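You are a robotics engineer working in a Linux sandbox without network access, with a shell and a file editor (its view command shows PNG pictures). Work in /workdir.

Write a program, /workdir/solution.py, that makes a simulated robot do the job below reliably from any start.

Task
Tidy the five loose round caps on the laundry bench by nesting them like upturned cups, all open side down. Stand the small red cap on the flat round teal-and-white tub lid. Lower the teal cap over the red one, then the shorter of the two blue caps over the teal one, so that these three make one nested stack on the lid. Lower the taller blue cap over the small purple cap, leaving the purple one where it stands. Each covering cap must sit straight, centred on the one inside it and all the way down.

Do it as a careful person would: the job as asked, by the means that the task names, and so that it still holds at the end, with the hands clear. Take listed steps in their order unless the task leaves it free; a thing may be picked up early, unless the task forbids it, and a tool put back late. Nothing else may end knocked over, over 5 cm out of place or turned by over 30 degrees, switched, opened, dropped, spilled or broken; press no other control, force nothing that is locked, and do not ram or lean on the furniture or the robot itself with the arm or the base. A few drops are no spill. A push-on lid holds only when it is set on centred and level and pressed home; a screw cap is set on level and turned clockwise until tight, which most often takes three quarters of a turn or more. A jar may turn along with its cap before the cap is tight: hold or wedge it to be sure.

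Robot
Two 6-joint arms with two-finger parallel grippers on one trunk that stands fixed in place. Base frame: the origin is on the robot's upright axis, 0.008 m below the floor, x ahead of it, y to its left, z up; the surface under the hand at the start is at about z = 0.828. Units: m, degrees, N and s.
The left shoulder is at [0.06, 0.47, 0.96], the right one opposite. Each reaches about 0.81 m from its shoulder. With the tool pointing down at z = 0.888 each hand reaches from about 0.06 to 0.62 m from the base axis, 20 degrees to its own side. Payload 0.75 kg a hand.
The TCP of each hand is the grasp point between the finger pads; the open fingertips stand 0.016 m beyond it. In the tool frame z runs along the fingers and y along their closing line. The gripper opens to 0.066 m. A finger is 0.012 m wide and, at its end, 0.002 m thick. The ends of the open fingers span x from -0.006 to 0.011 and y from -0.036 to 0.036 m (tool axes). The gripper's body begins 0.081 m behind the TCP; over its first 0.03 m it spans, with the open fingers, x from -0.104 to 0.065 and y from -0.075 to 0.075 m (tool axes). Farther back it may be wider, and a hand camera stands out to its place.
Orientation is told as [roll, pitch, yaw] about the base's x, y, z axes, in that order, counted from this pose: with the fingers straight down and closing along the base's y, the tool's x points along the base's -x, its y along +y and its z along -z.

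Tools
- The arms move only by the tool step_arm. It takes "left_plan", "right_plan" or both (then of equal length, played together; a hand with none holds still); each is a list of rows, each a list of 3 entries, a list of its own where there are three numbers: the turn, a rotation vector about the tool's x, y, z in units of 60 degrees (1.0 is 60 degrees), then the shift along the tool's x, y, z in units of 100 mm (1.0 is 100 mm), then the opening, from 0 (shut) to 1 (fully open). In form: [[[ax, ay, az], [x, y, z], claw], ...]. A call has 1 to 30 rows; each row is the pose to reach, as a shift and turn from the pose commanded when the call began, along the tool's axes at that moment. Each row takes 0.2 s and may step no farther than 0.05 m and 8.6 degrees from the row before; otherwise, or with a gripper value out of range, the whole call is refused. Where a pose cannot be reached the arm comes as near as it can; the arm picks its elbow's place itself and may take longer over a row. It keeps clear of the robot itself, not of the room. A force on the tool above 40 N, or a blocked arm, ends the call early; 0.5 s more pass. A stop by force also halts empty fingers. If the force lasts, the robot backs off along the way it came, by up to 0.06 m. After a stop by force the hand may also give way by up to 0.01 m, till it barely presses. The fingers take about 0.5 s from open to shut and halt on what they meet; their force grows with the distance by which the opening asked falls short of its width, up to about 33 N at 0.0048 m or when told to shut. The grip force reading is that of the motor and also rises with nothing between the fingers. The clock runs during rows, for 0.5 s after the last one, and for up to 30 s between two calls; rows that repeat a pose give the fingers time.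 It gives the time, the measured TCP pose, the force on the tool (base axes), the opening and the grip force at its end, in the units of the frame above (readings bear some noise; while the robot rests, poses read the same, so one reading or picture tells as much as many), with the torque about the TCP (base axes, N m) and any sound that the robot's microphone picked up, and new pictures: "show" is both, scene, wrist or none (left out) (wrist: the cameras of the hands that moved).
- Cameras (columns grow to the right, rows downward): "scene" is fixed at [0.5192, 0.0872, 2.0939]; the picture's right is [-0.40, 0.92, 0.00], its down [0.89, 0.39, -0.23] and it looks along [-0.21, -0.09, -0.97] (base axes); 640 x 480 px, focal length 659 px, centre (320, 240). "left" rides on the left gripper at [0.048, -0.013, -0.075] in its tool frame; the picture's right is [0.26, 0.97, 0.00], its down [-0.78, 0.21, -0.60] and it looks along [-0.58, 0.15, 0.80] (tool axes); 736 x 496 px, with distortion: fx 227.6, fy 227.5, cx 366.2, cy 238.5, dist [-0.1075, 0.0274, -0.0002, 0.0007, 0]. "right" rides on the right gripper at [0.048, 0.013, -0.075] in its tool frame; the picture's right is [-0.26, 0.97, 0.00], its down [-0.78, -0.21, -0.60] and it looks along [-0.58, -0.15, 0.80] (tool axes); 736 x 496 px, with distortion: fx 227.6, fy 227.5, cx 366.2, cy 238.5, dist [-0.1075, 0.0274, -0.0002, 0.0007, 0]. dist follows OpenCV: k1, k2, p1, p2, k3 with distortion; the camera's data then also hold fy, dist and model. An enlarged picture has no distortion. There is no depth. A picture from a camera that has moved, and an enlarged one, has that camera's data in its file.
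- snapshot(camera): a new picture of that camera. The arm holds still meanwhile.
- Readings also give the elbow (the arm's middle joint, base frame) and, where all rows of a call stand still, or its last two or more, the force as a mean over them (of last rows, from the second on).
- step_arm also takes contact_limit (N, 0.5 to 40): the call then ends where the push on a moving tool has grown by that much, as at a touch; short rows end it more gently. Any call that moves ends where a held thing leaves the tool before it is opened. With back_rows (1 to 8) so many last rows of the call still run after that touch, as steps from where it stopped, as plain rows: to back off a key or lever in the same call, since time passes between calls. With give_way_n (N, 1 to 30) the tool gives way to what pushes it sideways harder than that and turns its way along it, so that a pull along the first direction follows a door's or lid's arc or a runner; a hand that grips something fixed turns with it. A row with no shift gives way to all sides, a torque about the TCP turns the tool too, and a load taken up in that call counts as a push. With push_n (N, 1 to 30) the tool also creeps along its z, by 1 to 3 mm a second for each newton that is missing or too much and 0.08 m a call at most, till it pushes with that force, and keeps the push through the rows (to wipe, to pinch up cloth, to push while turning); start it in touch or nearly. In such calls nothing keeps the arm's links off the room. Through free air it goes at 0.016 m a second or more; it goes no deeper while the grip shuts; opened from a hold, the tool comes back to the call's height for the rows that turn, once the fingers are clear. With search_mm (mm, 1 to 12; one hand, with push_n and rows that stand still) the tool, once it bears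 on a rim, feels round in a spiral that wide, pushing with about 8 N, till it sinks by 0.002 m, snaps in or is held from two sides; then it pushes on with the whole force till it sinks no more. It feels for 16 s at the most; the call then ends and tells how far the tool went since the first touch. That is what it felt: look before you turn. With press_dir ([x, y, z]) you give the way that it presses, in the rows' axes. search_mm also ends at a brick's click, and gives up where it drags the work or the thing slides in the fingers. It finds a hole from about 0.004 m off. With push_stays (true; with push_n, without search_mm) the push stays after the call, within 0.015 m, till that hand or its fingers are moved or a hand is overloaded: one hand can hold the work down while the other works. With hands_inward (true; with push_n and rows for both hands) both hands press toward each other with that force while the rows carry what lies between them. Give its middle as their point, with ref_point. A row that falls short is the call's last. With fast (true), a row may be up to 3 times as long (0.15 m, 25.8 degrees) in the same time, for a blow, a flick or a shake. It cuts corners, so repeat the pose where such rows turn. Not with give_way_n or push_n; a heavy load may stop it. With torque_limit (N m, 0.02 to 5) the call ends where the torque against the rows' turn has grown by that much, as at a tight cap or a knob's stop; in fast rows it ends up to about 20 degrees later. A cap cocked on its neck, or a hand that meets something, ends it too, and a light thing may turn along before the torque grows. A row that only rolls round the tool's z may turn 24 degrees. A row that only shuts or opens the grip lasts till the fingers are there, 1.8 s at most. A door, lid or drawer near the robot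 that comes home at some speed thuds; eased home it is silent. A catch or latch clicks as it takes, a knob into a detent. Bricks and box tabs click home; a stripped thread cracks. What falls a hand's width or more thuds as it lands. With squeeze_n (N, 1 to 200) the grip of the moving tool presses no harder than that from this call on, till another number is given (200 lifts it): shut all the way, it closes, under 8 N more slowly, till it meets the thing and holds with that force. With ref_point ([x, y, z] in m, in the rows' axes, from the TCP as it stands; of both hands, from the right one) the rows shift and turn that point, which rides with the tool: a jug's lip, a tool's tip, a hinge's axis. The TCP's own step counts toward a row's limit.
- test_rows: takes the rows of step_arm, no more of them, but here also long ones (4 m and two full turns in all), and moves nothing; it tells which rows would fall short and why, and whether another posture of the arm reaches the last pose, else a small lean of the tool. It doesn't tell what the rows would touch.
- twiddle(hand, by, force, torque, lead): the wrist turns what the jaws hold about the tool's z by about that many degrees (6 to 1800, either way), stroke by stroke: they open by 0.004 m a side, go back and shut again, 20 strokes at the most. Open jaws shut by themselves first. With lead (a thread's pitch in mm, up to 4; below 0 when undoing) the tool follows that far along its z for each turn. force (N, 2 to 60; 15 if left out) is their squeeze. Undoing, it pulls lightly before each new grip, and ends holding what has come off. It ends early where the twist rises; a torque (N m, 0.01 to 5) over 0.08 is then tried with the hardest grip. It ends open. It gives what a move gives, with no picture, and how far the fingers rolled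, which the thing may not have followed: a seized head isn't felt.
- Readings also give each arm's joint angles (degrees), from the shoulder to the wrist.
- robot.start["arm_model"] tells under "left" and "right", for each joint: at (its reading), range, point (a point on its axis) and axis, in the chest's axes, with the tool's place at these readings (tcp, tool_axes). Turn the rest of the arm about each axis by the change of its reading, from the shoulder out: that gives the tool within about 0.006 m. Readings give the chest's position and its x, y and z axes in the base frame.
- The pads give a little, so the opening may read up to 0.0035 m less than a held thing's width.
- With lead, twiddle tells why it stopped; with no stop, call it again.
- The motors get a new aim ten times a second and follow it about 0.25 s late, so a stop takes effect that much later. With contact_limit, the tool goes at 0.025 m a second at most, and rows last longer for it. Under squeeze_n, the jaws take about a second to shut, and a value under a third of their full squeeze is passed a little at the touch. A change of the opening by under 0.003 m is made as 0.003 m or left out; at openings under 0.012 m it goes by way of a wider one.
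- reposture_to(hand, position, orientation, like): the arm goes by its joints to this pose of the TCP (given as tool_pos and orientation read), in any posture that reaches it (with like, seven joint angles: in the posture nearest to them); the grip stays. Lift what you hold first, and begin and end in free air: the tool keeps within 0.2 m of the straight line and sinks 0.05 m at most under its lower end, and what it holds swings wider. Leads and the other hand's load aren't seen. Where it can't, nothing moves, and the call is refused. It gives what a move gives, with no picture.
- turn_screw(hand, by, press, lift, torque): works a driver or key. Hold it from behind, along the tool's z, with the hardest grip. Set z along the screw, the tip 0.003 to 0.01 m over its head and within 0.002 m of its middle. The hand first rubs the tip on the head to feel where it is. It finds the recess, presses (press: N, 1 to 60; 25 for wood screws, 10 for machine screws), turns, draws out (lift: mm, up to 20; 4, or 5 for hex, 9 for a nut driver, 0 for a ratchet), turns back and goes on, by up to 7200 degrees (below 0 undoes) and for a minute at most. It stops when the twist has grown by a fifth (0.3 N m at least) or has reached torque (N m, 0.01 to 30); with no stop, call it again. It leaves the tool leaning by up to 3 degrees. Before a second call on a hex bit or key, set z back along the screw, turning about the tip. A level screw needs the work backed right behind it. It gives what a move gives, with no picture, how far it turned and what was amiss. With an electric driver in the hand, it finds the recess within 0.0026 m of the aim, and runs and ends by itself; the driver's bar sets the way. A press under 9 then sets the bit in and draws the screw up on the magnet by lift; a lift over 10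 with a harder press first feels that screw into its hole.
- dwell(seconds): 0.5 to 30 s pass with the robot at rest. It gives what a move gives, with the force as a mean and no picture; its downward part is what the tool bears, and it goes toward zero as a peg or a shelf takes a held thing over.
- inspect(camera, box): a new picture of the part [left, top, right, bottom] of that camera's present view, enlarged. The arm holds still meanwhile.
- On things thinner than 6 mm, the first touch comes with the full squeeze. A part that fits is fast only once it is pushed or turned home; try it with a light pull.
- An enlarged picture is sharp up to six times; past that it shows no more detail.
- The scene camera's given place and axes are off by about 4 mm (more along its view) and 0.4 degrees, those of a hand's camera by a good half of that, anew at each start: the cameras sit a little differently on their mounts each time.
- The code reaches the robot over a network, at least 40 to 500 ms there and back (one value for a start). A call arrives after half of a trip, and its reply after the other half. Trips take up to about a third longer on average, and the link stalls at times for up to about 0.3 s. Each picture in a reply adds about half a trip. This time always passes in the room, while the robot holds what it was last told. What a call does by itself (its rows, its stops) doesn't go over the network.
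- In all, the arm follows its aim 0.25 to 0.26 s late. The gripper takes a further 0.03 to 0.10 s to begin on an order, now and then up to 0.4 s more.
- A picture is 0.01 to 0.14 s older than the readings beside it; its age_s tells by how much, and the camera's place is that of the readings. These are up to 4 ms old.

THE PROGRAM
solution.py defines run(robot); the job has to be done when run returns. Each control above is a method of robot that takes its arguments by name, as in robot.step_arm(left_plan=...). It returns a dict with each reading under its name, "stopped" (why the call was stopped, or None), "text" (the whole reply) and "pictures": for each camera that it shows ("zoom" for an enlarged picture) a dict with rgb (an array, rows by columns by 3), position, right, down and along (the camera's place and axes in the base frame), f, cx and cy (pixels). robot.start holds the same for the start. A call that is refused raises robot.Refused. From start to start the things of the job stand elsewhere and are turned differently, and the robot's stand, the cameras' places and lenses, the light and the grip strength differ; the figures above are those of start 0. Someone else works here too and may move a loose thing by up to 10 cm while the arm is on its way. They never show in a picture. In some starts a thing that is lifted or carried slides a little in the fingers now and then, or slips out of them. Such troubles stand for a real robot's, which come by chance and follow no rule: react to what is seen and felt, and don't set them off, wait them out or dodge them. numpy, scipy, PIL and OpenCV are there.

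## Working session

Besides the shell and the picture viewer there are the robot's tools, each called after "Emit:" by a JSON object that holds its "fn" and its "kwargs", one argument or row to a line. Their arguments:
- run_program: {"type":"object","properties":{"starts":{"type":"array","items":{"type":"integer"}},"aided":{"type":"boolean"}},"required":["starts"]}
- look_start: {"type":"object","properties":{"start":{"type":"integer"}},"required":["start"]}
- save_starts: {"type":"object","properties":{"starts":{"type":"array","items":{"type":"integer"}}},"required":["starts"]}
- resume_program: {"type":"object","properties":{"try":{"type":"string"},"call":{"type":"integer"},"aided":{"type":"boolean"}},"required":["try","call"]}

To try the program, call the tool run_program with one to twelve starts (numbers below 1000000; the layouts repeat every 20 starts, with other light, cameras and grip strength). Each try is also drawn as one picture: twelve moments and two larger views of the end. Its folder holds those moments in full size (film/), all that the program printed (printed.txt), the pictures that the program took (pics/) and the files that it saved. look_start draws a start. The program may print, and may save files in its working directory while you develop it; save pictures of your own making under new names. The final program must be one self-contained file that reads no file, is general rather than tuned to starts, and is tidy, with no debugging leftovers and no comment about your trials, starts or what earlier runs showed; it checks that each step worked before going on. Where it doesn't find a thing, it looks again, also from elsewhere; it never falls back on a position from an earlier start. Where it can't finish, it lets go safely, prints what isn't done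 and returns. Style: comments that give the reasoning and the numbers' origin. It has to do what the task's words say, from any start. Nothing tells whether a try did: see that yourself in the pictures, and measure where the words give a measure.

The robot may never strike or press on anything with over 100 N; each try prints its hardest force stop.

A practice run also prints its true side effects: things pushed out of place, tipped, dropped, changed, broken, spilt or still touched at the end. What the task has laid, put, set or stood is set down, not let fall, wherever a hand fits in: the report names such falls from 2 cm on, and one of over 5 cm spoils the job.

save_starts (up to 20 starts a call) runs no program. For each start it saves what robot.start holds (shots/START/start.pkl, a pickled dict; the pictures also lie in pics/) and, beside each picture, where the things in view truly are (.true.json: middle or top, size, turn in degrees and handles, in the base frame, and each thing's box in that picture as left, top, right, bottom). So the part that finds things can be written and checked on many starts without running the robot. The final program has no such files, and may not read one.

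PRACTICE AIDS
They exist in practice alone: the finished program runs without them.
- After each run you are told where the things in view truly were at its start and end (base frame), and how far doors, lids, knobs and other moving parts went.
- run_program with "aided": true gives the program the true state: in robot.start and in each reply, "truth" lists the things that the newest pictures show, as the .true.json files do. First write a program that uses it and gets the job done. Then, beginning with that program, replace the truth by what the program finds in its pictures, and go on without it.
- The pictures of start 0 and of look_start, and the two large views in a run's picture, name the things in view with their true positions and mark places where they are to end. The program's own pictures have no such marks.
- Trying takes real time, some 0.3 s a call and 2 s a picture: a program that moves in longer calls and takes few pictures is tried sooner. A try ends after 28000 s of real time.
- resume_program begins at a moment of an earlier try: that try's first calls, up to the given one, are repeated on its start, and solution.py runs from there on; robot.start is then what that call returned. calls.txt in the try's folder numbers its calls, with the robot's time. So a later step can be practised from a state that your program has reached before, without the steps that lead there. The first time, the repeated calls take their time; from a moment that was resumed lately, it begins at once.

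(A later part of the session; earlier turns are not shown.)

Emit:
{"fn": "run_program", "kwargs": {
  "starts": [0,1,2,3,5,6,7],
  "aided": true
}}

```text
start 0: the program ran to its end; ended at 408 s after 281 calls; force stops 0; side effects: none; picture: runs/017_start0/film.png
truly, at the start (base frame, m): lid middle [0.357, 0.13, 0.842], turned -96.0 degrees; lid middle [0.444, 0.009, 0.833], turned -96.0 degrees; lid middle [0.464, 0.178, 0.846], turned -96.0 degrees; lid middle [0.455, -0.163, 0.848], turned -96.0 degrees; lid middle [0.339, -0.21, 0.854], turned -96.0 degrees; lid middle [0.333, -0.089, 0.84], turned -96.0 degrees; rack light button middle [0.542, -0.399, 0.844], slid to -0.0 (shut 0.0, open 0.002); rack down button middle [0.567, -0.4, 0.844], slid to -0.0 (shut 0.0, open 0.002); rack stop button middle [0.592, -0.401, 0.844], slid to -0.0 (shut 0.0, open 0.002); drying rack remote middle [0.583, -0.409, 0.836], turned -92.0 degrees; rack up button middle [0.617, -0.402, 0.844], slid to -0.0 (shut 0.0, open 0.002)
truly, at the end (base frame, m): lid middle [0.443, 0.009, 0.852], turned -109.0 degrees; lid middle [0.444, 0.009, 0.833], turned -96.0 degrees; lid middle [0.444, 0.008, 0.856], turned -110.0 degrees; lid middle [0.444, 0.008, 0.858], turned -80.0 degrees; lid middle [0.333, -0.088, 0.854], turned -85.0 degrees; lid middle [0.333, -0.089, 0.84], turned -96.0 degrees; sponge middle [0.502, -0.586, 0.845]; rack light button middle [0.542, -0.399, 0.844], slid to -0.0 (shut 0.0, open 0.002); fan swing button middle [0.559, -0.482, 0.844], slid to -0.0 (shut 0.0, open 0.002); rack down button middle [0.567, -0.4, 0.844], slid to -0.0 (shut 0.0, open 0.002); fan remote middle [0.573, -0.493, 0.836], turned -101.0 degrees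; fan speed button middle [0.584, -0.487, 0.844], slid to -0.0 (shut 0.0, open 0.002); drying rack remote middle [0.583, -0.409, 0.836], turned -92.0 degrees; rack stop button middle [0.592, -0.401, 0.844], slid to -0.0 (shut 0.0, open 0.002); fan remote power button middle [0.608, -0.492, 0.844], slid to -0.0 (shut 0.0, open 0.002); rack up button middle [0.617, -0.402, 0.844], slid to -0.0 (shut 0.0, open 0.002)
truly, parts that move: rack light button slides from 0 (shut) to 2 (open) mm: -0 at the start, -0 to -0 on the way, -0 at the end; rack down button slides from 0 (shut) to 2 (open) mm: -0 at the start, -0 to -0 on the way, -0 at the end; rack stop button slides from 0 (shut) to 2 (open) mm: -0 at the start, -0 to -0 on the way, -0 at the end; rack up button slides from 0 (shut) to 2 (open) mm: -0 at the start, -0 to -0 on the way, -0 at the end; fan swing button slides from 0 (shut) to 2 (open) mm: -0 at the start, -0 to -0 on the way, -0 at the end; fan speed button slides from 0 (shut) to 2 (open) mm: -0 at the start, -0 to -0 on the way, -0 at the end; fan remote power button slides from 0 (shut) to 2 (open) mm: -0 at the start, -0 to -0 on the way, -0 at the end
STAGED ('stale', 'red', 'red', [15, 10, 0])
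['off [0.9, 0.2, 0.7, 0.7]'] plans 4 zooms 90 cpu 31 F (31, 20, 54.4)

start 1: the program ran to its end; ended at 554 s after 288 calls; force stops 0; side effects: none; picture: runs/017_start1/film.png
truly, at the start (base frame, m): lid middle [0.303, 0.154, 0.836], turned -86.0 degrees; lid middle [0.411, 0.051, 0.827], turned -86.0 degrees; lid middle [0.399, 0.221, 0.84], turned -86.0 degrees; lid middle [0.453, -0.116, 0.842], turned -86.0 degrees; lid middle [0.347, -0.184, 0.848], turned -86.0 degrees; lid middle [0.319, -0.065, 0.834], turned -86.0 degrees
truly, at the end (base frame, m): lid middle [0.41, 0.05, 0.846], turned -98.0 degrees; lid middle [0.411, 0.051, 0.827], turned -86.0 degrees; lid middle [0.411, 0.048, 0.85], turned -100.0 degrees; lid middle [0.41, 0.049, 0.852], turned -72.0 degrees; lid middle [0.319, -0.064, 0.848], turned -71.0 degrees; lid middle [0.319, -0.065, 0.834], turned -86.0 degrees; plastic hanger middle [0.603, 0.481, 0.825], turned -86.0 degrees; sponge middle [0.577, -0.523, 0.839]; fan swing button middle [0.614, -0.411, 0.838], slid to -0.0 (shut 0.0, open 0.002); fan remote middle [0.63, -0.419, 0.83], turned -91.0 degrees; fan speed button middle [0.639, -0.411, 0.838], slid to -0.0 (shut 0.0, open 0.002); drying rack remote middle [0.624, -0.334, 0.83], turned -82.0 degrees; clothes peg middle [0.692, -0.528, 0.827], turned -11.0 degrees; peg jaw middle [0.698, -0.522, 0.827], turned to -0.0 degrees (shut 0.0, open 16.0)
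truly, parts that move: fan swing button slides from 0 (shut) to 2 (open) mm: -0 at the start, -0 to -0 on the way, -0 at the end; fan speed button slides from 0 (shut) to 2 (open) mm: -0 at the start, -0 to -0 on the way, -0 at the end; fan remote power button slides from 0 (shut) to 2 (open) mm: -0 at the start, -0 to -0 on the way, -0 at the end; peg jaw turns from 0 (shut) to 16 (open) degrees: -0 at the start, -0 to -0 on the way, -0 at the end; rack down button slides from 0 (shut) to 2 (open) mm: -0 at the start, -0 to -0 on the way, -0 at the end; rack stop button slides from 0 (shut) to 2 (open) mm: -0 at the start, -0 to -0 on the way, -0 at the end; rack up button slides from 0 (shut) to 2 (open) mm: -0 at the start, -0 to -0 on the way, -0 at the end; rack light button slides from 0 (shut) to 2 (open) mm: -0 at the start, -0 to -0 on the way, -0 at the end
STAGED ('stale', 'red', 'lid', [-12, 14, 0])
['off [1.5, 1.5, 1.5, 1.2]'] plans 6 zooms 109 cpu 39 F (31, 15, 50.9)

start 2: the program ran to its end; ended at 350 s after 237 calls; force stops 0; side effects: none; picture: runs/017_start2/film.png
truly, at the start (base frame, m): lid middle [0.372, 0.197, 0.833], turned -92.0 degrees; lid middle [0.469, 0.085, 0.824], turned -92.0 degrees; lid middle [0.474, 0.255, 0.837], turned -92.0 degrees; lid middle [0.494, -0.086, 0.839], turned -92.0 degrees; lid middle [0.383, -0.143, 0.845], turned -92.0 degrees; lid middle [0.366, -0.023, 0.831], turned -92.0 degrees; plastic hanger middle [0.703, 0.493, 0.822], turned -92.0 degrees; rack stop button middle [0.652, -0.312, 0.834], slid to -0.0 (shut 0.0, open 0.002); drying rack remote middle [0.643, -0.32, 0.826], turned -88.0 degrees
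truly, at the end (base frame, m): lid middle [0.468, 0.085, 0.842], turned -93.0 degrees; lid middle [0.469, 0.085, 0.824], turned -91.0 degrees; lid middle [0.468, 0.084, 0.846], turned -107.0 degrees; lid middle [0.468, 0.083, 0.848], turned -108.0 degrees; lid middle [0.365, -0.022, 0.845], turned -81.0 degrees; lid middle [0.366, -0.023, 0.831], turned -92.0 degrees; sponge middle [0.578, -0.504, 0.835]; fan swing button middle [0.626, -0.396, 0.834], slid to -0.0 (shut 0.0, open 0.002); fan remote middle [0.641, -0.405, 0.826], turned -97.0 degrees; fan speed button middle [0.65, -0.398, 0.834], slid to -0.0 (shut 0.0, open 0.002); plastic hanger middle [0.703, 0.493, 0.822], turned -92.0 degrees; rack down button middle [0.627, -0.313, 0.834], slid to -0.0 (shut 0.0, open 0.002); drying rack remote middle [0.643, -0.32, 0.826], turned -88.0 degrees; rack stop button middle [0.652, -0.312, 0.834], slid to -0.0 (shut 0.0, open 0.002); clothes peg middle [0.691, -0.52, 0.824], turned -17.0 degrees; peg jaw middle [0.698, -0.514, 0.824], turned to -0.0 degrees (shut 0.0, open 16.0)
truly, parts that move: rack stop button slides from 0 (shut) to 2 (open) mm: -0 at the start, -0 to -0 on the way, -0 at the end; peg jaw turns from 0 (shut) to 16 (open) degrees: -0 at the start, -0 to -0 on the way, -0 at the end; fan swing button slides from 0 (shut) to 2 (open) mm: -0 at the start, -0 to -0 on the way, -0 at the end; rack light button slides from 0 (shut) to 2 (open) mm: -0 at the start, -0 to -0 on the way, -0 at the end; fan speed button slides from 0 (shut) to 2 (open) mm: -0 at the start, -0 to -0 on the way, -0 at the end; rack down button slides from 0 (shut) to 2 (open) mm: -0 at the start, -0 to -0 on the way, -0 at the end; fan remote power button slides from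 0 (shut) to 2 (open) mm: -0 at the start, -0 to -0 on the way, -0 at the end; rack up button slides from 0 (shut) to 2 (open) mm: -0 at the start, -0 to -0 on the way, -0 at the end
STAGED ('stale', 'teal', 'lid', [15, -10, 0])
['off [0.9, 0.5, 1.6, 0.6]'] plans 4 zooms 84 cpu 29 F (31, 139, 48.4)

start 3: the program ran to its end; ended at 604 s after 357 calls; force stops 0; side effects: none; picture: runs/017_start3/film.png
truly, at the start (base frame, m): lid middle [0.308, 0.188, 0.825], turned -93.0 degrees; lid middle [0.402, 0.073, 0.816], turned -93.0 degrees; lid middle [0.41, 0.243, 0.829], turned -93.0 degrees; lid middle [0.425, -0.098, 0.831], turned -93.0 degrees; lid middle [0.312, -0.153, 0.837], turned -93.0 degrees; lid middle [0.298, -0.032, 0.823], turned -93.0 degrees; rack light button middle [0.528, -0.328, 0.827], slid to -0.0 (shut 0.0, open 0.002)
truly, at the end (base frame, m): lid middle [0.402, 0.074, 0.835], turned -96.0 degrees; lid middle [0.403, 0.073, 0.816], turned -93.0 degrees; lid middle [0.403, 0.075, 0.839], turned -107.0 degrees; lid middle [0.403, 0.075, 0.841], turned -79.0 degrees; lid middle [0.296, -0.031, 0.837], turned -83.0 degrees; lid middle [0.297, -0.031, 0.823], turned -93.0 degrees; sponge middle [0.501, -0.517, 0.828]; fan swing button middle [0.55, -0.41, 0.827], slid to -0.0 (shut 0.0, open 0.002); rack light button middle [0.528, -0.328, 0.827], slid to -0.0 (shut 0.0, open 0.002); fan remote middle [0.565, -0.42, 0.819], turned -98.0 degrees; fan speed button middle [0.575, -0.413, 0.827], slid to -0.0 (shut 0.0, open 0.002); rack down button middle [0.553, -0.327, 0.827], slid to -0.0 (shut 0.0, open 0.002); fan remote power button middle [0.6, -0.416, 0.827], slid to -0.0 (shut 0.0, open 0.002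); plastic hanger middle [0.644, 0.478, 0.814], turned -93.0 degrees; drying rack remote middle [0.569, -0.335, 0.819], turned -89.0 degrees; rack stop button middle [0.578, -0.327, 0.827], slid to -0.0 (shut 0.0, open 0.002)
truly, parts that move: rack light button slides from 0 (shut) to 2 (open) mm: -0 at the start, -0 to -0 on the way, -0 at the end; fan swing button slides from 0 (shut) to 2 (open) mm: -0 at the start, -0 to -0 on the way, -0 at the end; rack down button slides from 0 (shut) to 2 (open) mm: -0 at the start, -0 to -0 on the way, -0 at the end; rack stop button slides from 0 (shut) to 2 (open) mm: -0 at the start, -0 to -0 on the way, -0 at the end; rack up button slides from 0 (shut) to 2 (open) mm: -0 at the start, -0 to -0 on the way, -0 at the end; fan speed button slides from 0 (shut) to 2 (open) mm: -0 at the start, -0 to -0 on the way, -0 at the end; fan remote power button slides from 0 (shut) to 2 (open) mm: -0 at the start, -0 to -0 on the way, -0 at the end
STAGED ('stale', 'tall blue', 'purple', [14, 14, 0])
['off [0.8, 0.4, 1.2, 1.2]'] plans 6 zooms 118 cpu 35 F (32, 132, 53.6)

start 5: the program ran to its end; ended at 384 s after 231 calls; force stops 0; side effects: none; picture: runs/017_start5/film.png
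truly, at the start (base frame, m): lid middle [0.324, 0.177, 0.838], turned -85.0 degrees; lid middle [0.432, 0.076, 0.829], turned -85.0 degrees; lid middle [0.418, 0.245, 0.842], turned -85.0 degrees; lid middle [0.476, -0.091, 0.844], turned -85.0 degrees; lid middle [0.372, -0.16, 0.85], turned -85.0 degrees; lid middle [0.342, -0.042, 0.836], turned -85.0 degrees
truly, at the end (base frame, m): lid middle [0.434, 0.076, 0.847], turned -88.0 degrees; lid middle [0.433, 0.076, 0.829], turned -85.0 degrees; lid middle [0.434, 0.076, 0.851], turned -100.0 degrees; lid middle [0.435, 0.075, 0.853], turned -71.0 degrees; lid middle [0.343, -0.042, 0.85], turned -71.0 degrees; lid middle [0.342, -0.042, 0.836], turned -85.0 degrees; plastic hanger middle [0.62, 0.508, 0.827], turned -85.0 degrees; sponge middle [0.605, -0.497, 0.84]; fan remote middle [0.657, -0.392, 0.831], turned -90.0 degrees; fan speed button middle [0.666, -0.384, 0.84], slid to -0.0 (shut 0.0, open 0.002); drying rack remote middle [0.65, -0.308, 0.831], turned -81.0 degrees
truly, parts that move: fan swing button slides from 0 (shut) to 2 (open) mm: -0 at the start, -0 to -0 on the way, -0 at the end; fan speed button slides from 0 (shut) to 2 (open) mm: -0 at the start, -0 to -0 on the way, -0 at the end; fan remote power button slides from 0 (shut) to 2 (open) mm: -0 at the start, -0 to -0 on the way, -0 at the end; rack stop button slides from 0 (shut) to 2 (open) mm: -0 at the start, -0 to -0 on the way, -0 at the end; rack up button slides from 0 (shut) to 2 (open) mm: -0 at the start, -0 to -0 on the way, -0 at the end
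STAGED ('stale', 'tall blue', 'tall blue', [-20, 15, 0])
['off [0.8, 0.6, 0.8, 1.1]'] plans 4 zooms 86 cpu 32 F (35, 143, 48.8)

start 6: the program ran to its end; ended at 449 s after 264 calls; force stops 0; side effects: none; picture: runs/017_start6/film.png
truly, at the start (base frame, m): lid middle [0.354, 0.167, 0.836], turned -84.0 degrees; lid middle [0.464, 0.068, 0.827], turned -84.0 degrees; lid middle [0.447, 0.237, 0.84], turned -84.0 degrees; lid middle [0.511, -0.098, 0.842], turned -84.0 degrees; lid middle [0.408, -0.169, 0.848], turned -84.0 degrees; lid middle [0.376, -0.051, 0.834], turned -84.0 degrees; rack light button middle [0.647, -0.31, 0.838], slid to -0.0 (shut 0.0, open 0.002); rack down button middle [0.672, -0.306, 0.838], slid to -0.0 (shut 0.0, open 0.002)
truly, at the end (base frame, m): lid middle [0.464, 0.068, 0.846], turned -83.0 degrees; lid middle [0.464, 0.068, 0.827], turned -84.0 degrees; lid middle [0.464, 0.069, 0.85], turned -98.0 degrees; lid middle [0.464, 0.069, 0.852], turned -28.0 degrees; lid middle [0.37, -0.007, 0.848], turned -70.0 degrees; lid middle [0.37, -0.007, 0.834], turned -93.0 degrees; plastic hanger middle [0.644, 0.503, 0.825], turned -84.0 degrees; sponge middle [0.648, -0.501, 0.839]; rack light button middle [0.647, -0.31, 0.838], slid to -0.0 (shut 0.0, open 0.002); rack down button middle [0.672, -0.306, 0.838], slid to -0.0 (shut 0.0, open 0.002); fan remote middle [0.697, -0.396, 0.83], turned -89.0 degrees
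truly, parts that move: rack light button slides from 0 (shut) to 2 (open) mm: -0 at the start, -0 to -0 on the way, -0 at the end; rack down button slides from 0 (shut) to 2 (open) mm: -0 at the start, -0 to -0 on the way, -0 at the end; fan swing button slides from 0 (shut) to 2 (open) mm: -0 at the start, -0 to -0 on the way, -0 at the end; fan speed button slides from 0 (shut) to 2 (open) mm: -0 at the start, -0 to -0 on the way, -0 at the end; rack up button slides from 0 (shut) to 2 (open) mm: -0 at the start, -0 to -0 on the way, -0 at the end; rack stop button slides from 0 (shut) to 2 (open) mm: -0 at the start, -0 to -0 on the way, -0 at the end
STAGED ('stale', 'tall blue', 'purple', [-30, 50, 0])
Looking again: something on the bench has been moved
['off [0.3, 0.9, 0.2, 0.8]'] plans 5 zooms 93 cpu 35 F (33, 142, 50.6)

start 7: the program ran to its end; ended at 511 s after 368 calls; force stops 0; side effects: none; picture: runs/017_start7/film.png
truly, at the start (base frame, m): lid middle [0.334, 0.182, 0.837], turned -87.0 degrees; lid middle [0.44, 0.077, 0.828], turned -87.0 degrees; lid middle [0.431, 0.247, 0.841], turned -87.0 degrees; lid middle [0.478, -0.091, 0.843], turned -87.0 degrees; lid middle [0.372, -0.156, 0.849], turned -87.0 degrees; lid middle [0.346, -0.037, 0.835], turned -87.0 degrees; plastic hanger middle [0.641, 0.503, 0.826], turned -87.0 degrees
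truly, at the end (base frame, m): lid middle [0.455, 0.062, 0.846], turned -76.0 degrees; lid middle [0.455, 0.062, 0.828], turned -87.0 degrees; lid middle [0.455, 0.064, 0.85], turned -102.0 degrees; lid middle [0.454, 0.063, 0.852], turned -102.0 degrees; lid middle [0.346, -0.036, 0.849], turned -75.0 degrees; lid middle [0.346, -0.037, 0.835], turned -87.0 degrees; sponge middle [0.595, -0.5, 0.839]; plastic hanger middle [0.641, 0.503, 0.826], turned -87.0 degrees; fan swing button middle [0.634, -0.389, 0.838], slid to -0.0 (shut 0.0, open 0.002); rack light button middle [0.603, -0.31, 0.838], slid to -0.0 (shut 0.0, open 0.002); fan remote middle [0.649, -0.397, 0.83], turned -92.0 degrees; rack down button middle [0.628, -0.306, 0.838], slid to -0.0 (shut 0.0, open 0.002); drying rack remote middle [0.645, -0.313, 0.83], turned -83.0 degrees
truly, parts that move: rack light button slides from 0 (shut) to 2 (open) mm: -0 at the start, -0 to -0 on the way, -0 at the end; rack down button slides from 0 (shut) to 2 (open) mm: -0 at the start, -0 to -0 on the way, -0 at the end; fan swing button slides from 0 (shut) to 2 (open) mm: -0 at the start, -0 to -0 on the way, -0 at the end; fan speed button slides from 0 (shut) to 2 (open) mm: -0 at the start, -0 to -0 on the way, -0 at the end; fan remote power button slides from 0 (shut) to 2 (open) mm: -0 at the start, -0 to -0 on the way, -0 at the end; rack stop button slides from 0 (shut) to 2 (open) mm: -0 at the start, -0 to -0 on the way, -0 at the end; rack up button slides from 0 (shut) to 2 (open) mm: -0 at the start, -0 to -0 on the way, -0 at the end
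STAGED ('stale', 'teal', 'red', [0, 9, 0])
Looking again: the teal cap does not go down
['off [0.5, 2.0, 1.0, 1.2]'] plans 5 zooms 114 cpu 34 F (33, 291, 50.4)
```

```bash
cd /workdir && for s in 1 3 6; do echo == $s; grep -E "^SURVEY|^PLAN|TROUBLE" runs/017_start$s/dbg.txt | cut -c1-220; done; grep -v "     fit" runs/017_start6/dbg.txt | grep -B14 -A3 "TROUBLE" | cut -c1-150
```

```text
== 1
SURVEY c13 li[409.9, 53.4, 817.8] pu[317.7, -63.5, 817.8] re[302.5, 156.2, 817.8] sh[451.6, -114.6, 817.8] ta[346.0, -182.0, 817.8] te[398.2, 223.1, 817.8]   off [148.7, 116.7, 341.9, 121.8]
PLAN red ('right', 36) [409.9  53.4 827.4] [0. 0. 1.]
SURVEY c58 li[410.0, 53.3, 817.8] pu[317.7, -63.5, 817.8] re[409.5, 51.7, 827.4] sh[451.6, -114.6, 817.8] ta[346.0, -182.0, 817.8] te[398.2, 223.1, 817.8]   off [1.7, 171.8, 341.9, 121.8]
PLAN teal ('left', 24) [409.5  51.7 827.4] [0. 0. 1.]
SURVEY c105 li[409.9, 53.4, 817.8] pu[317.7, -63.5, 817.8] sh[451.7, -114.6, 817.8] ta[346.0, -182.0, 817.8] te[409.5, 50.2, 827.4]   off [1.5, 1.7, 170.1, 121.8]
PLAN short blue ('right', 32) [409.5  50.2 827.4] [0. 0. 1.]
SURVEY c157 li[410.0, 53.4, 817.8] pu[317.7, -63.5, 817.8] sh[408.4, 50.5, 827.4] ta[345.9, -182.0, 817.8]   off [1.5, 1.5, 1.4, 121.8]
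PLAN tall blue ('right', 24) [317.7 -63.5 817.8] [0. 0. 1.]
SURVEY c199 li[410.0, 53.4, 817.8] sh[408.4, 50.5, 827.4] ta[316.3, -61.8, 817.8]   off [1.5, 1.5, 1.5, 2.2]
PLAN tall blue ('left', 36) [ 317.7 -143.5  817.8] [0. 0. 1.]
SURVEY c245 li[410.0, 53.4, 817.8] pu[317.7, -63.6, 817.8] sh[408.4, 50.5, 827.4] ta[316.6, -146.0, 817.8]   off [1.5, 1.5, 1.5, 82.5]
PLAN tall blue ('right', 20) [317.7 -63.6 817.8] [0. 0. 1.]
SURVEY c288 li[410.0, 53.4, 817.8] sh[408.4, 50.5, 827.4] ta[317.3, -62.4, 817.8]   off [1.5, 1.5, 1.5, 1.2]
== 3
SURVEY c13 li[409.5, 60.5, 811.0] pu[303.9, -44.8, 811.0] re[314.5, 175.9, 811.0] sh[431.4, -111.6, 811.0] ta[317.9, -166.5, 811.0] te[417.9, 231.0, 811.0]   off [149.4, 117.2, 342.9, 122.5]
PLAN red ('left', 20) [409.5  60.5 820.6] [0. 0. 1.]
SURVEY c56 li[409.5, 60.4, 811.0] pu[303.9, -44.8, 811.0] re[409.4, 61.8, 820.6] sh[431.4, -111.6, 811.0] ta[317.8, -166.5, 811.0] te[418.0, 231.0, 811.0]   off [1.4, 169.4, 342.9, 122.5]
PLAN teal ('left', 24) [409.4  61.8 820.6] [0. 0. 1.]
SURVEY c103 li[409.5, 60.4, 811.0] pu[304.0, -44.8, 811.0] sh[431.4, -111.6, 811.0] ta[317.8, -166.5, 811.0] te[408.8, 61.8, 820.6]   off [0.8, 0.8, 174.9, 122.5]
PLAN short blue ('right', 28) [408.8  61.8 820.6] [0. 0. 1.]
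SURVEY c170 li[409.6, 60.7, 811.0] pu[304.0, -44.8, 811.0] sh[409.9, 62.6, 820.6] ta[317.8, -166.5, 811.0]   off [0.8, 0.4, 1.2, 122.5]
PLAN tall blue ('right', 20) [304.  -44.8 811. ] [0. 0. 1.]
SURVEY c224 li[409.6, 60.7, 811.0] sh[409.9, 62.6, 820.6] ta[305.5, -42.9, 811.0]   off [0.8, 0.4, 1.2, 6.3]
PLAN tall blue ('left', 32) [ 310.  -118.5  811. ] [0. 0. 1.]
SURVEY c273 li[409.7, 60.7, 811.0] pu[303.5, -43.2, 811.0] sh[409.9, 62.6, 820.6] ta[310.8, -120.3, 811.0]   off [0.8, 0.4, 1.2, 77.4]
PLAN tall blue ('left', 28) [303.5 -43.2 811. ] [0. 0. 1.]
SURVEY c357 li[409.7, 60.7, 811.0] sh[409.9, 62.5, 820.6] ta[302.3, -43.5, 811.0]   off [0.8, 0.4, 1.2, 1.2]
== 6
SURVEY c13 li[472.8, 66.5, 818.1] pu[383.4, -52.4, 818.1] re[362.6, 167.3, 818.1] sh[518.9, -100.2, 818.1] ta[414.8, -170.5, 818.1] te[456.5, 236.5, 818.1]   off [149.3, 116.6, 342.5, 122.1]
PLAN red ('left', 24) [472.8  66.5 827.7] [0. 0. 1.]
SURVEY c59 li[472.8, 66.5, 818.1] pu[383.4, -52.4, 818.1] re[472.8, 67.1, 827.7] sh[518.9, -100.2, 818.1] ta[414.8, -170.5, 818.1] te[456.5, 236.5, 818.1]   off [0.7, 170.1, 342.5, 122.1]
PLAN teal ('left', 24) [472.8  67.1 827.7] [0. 0. 1.]
SURVEY c118 li[472.8, 66.5, 818.1] pu[383.4, -52.4, 818.1] sh[518.9, -100.2, 818.1] ta[414.7, -170.5, 818.1] te[472.6, 67.9, 827.7]   off [0.3, 1.1, 174.4, 122.1]
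PLAN short blue ('right', 36) [472.6  67.9 827.7] [0. 0. 1.]
SURVEY c181 li[472.8, 66.5, 818.1] pu[383.4, -52.4, 818.1] sh[472.6, 67.5, 827.7] ta[414.8, -170.5, 818.1]   off [0.3, 0.9, 0.2, 122.1]
PLAN tall blue ('right', 28) [383.4 -52.4 818.1] [0. 0. 1.]
  TROUBLE c199 in check_unmoved something on the bench has been moved
SURVEY c216 li[472.8, 66.5, 818.1] pu[377.3, -7.4, 818.1] sh[472.6, 67.5, 827.7] ta[456.8, -169.7, 818.1]   off [0.3, 0.9, 0.2, 180.7]
PLAN tall blue ('right', 24) [377.3  -7.4 818.1] [0. 0. 1.]
SURVEY c264 li[472.8, 66.5, 818.1] sh[472.6, 67.5, 827.7] ta[377.9, -8.0, 818.1]   off [0.3, 0.9, 0.2, 0.8]
        mv c182 way [  73.3  303.1 -119.5] err [-0.4  0.8  1.7] dj [42.78, 24.0, 1.26, -5.0, -52.54, 3.77] ej [0.18, -0.07, -0.28, -0.23, 0.42, 0.43] 
        mv c183 way [  0.4  -0.8 -15.1] err [-0.9  1.2  2.5] dj [-0.18, 1.24, 1.54, -0.08, -2.85, -0.06] ej [0.13, -0.26, -0.11, 0.27, 0.2, -0.55] lea
  watch c185 t314 tall blue shift [-5.6  4.2  2.4] bend [-2.  -1.5  1.5] pinch [ -4.8   0.9 102.1] [ 408. -169.  848.] 0
        mv c186 way [  4.9  -0.8 -26.7] err [-0.4  0.9  1.2] dj [-0.6, 3.42, 0.69, 0.03, -3.17, 0.47] ej [0.12, -0.24, 0.25, -0.12, -0.49, 0.14] lead 
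  watch c188 t318 tall blue shift [-7.5  3.   2.5] bend [-2.1 -0.4  1.6] pinch [ 1.3  2.  76.4] [ 408. -169.  848.] 0
        mv c189 way [ -1.4  -2.  -11.1] err [0.3 0.8 0.7] dj [0.02, 0.6, 1.89, -0.95, -3.09, 1.08] ej [0.0, 0.04, -0.22, 0.27, 0.18, -0.14] lead [0.07
  watch c190 t321 tall blue shift [-7.5  3.5  2.6] bend [-2.2 -0.3  1.6] pinch [ 0.   0.6 66.2] [ 408. -169.  848.] 0
        mv c191 way [ -0.   -0.6 -18.8] err [-0.   0.9  0.4] dj [0.06, 2.04, 1.41, -1.34, -3.54, 1.36] ej [-0.01, 0.06, -0.24, 0.59, 0.26, -0.58] lead
  watch c192 t324 tall blue shift [-7.6  3.6  2.4] bend [-2.3 -0.2  1.6] pinch [-0.  1. 48.] [ 408. -169.  848.] 0
        mv c193 way [  0.   -0.9 -12.6] err [0.2 0.9 1.1] dj [0.08, 1.4, 0.97, -1.66, -2.48, 1.72] ej [-0.07, -0.02, -0.26, 0.92, 0.26, -0.88] lead [0
  watch c194 t327 tall blue shift [-7.5  3.8  2.7] bend [-2.3 -0.2  1.6] pinch [ 0.1  1.  36.5] [ 408. -169.  848.] 0
  GRIP c195 (0.0,) 0.0541 [ 42.4  15.6 114.6  -7.7  22.    6.6]
        mv c196 way [ 0.  0. 11.] err [-0.2  0.1  1.7] dj [0.0, -1.34, -0.6, 0.59, 1.92, -0.64] ej [0.0, -0.29, 0.16, 0.09, -0.17, 0.02] lead [0.06, -
        mv c198 way [-40.9 112.7  -1.5] err [ 0.4  0.5 -1. ] dj [12.53, 9.01, -14.59, 0.48, 6.54, -0.98] ej [-0.07, 0.22, -0.16, 0.35, -0.03, -0.48] l
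  TROUBLE c199 in check_unmoved something on the bench has been moved
        mv c201 way [  80.8 -113.4    1. ] err [-1.   0.3 -0.2] dj [-15.45, -4.07, 6.53, -0.93, -2.47, 1.2] ej [0.13, -0.06, 0.14, -0.17, -0.04, -0.11
        mv c203 way [ 1.9 -0.3 -3. ] err [0.7 1.2 2.6] dj [-0.34, 0.59, -0.35, 0.87, -0.08, -0.46] ej [0.02, -0.26, 0.02, 0.11, -0.33, 0.09] lead [-0.
        mv c204 way [-0.7 -1.2 -5.6] err [2.1 0.7 5.1] dj [-0.02, 0.59, 0.15, -0.21, -0.16, 0.02] ej [-0.16, -0.53, 0.04, 0.28, -0.49, -0.21] lead [0.
```

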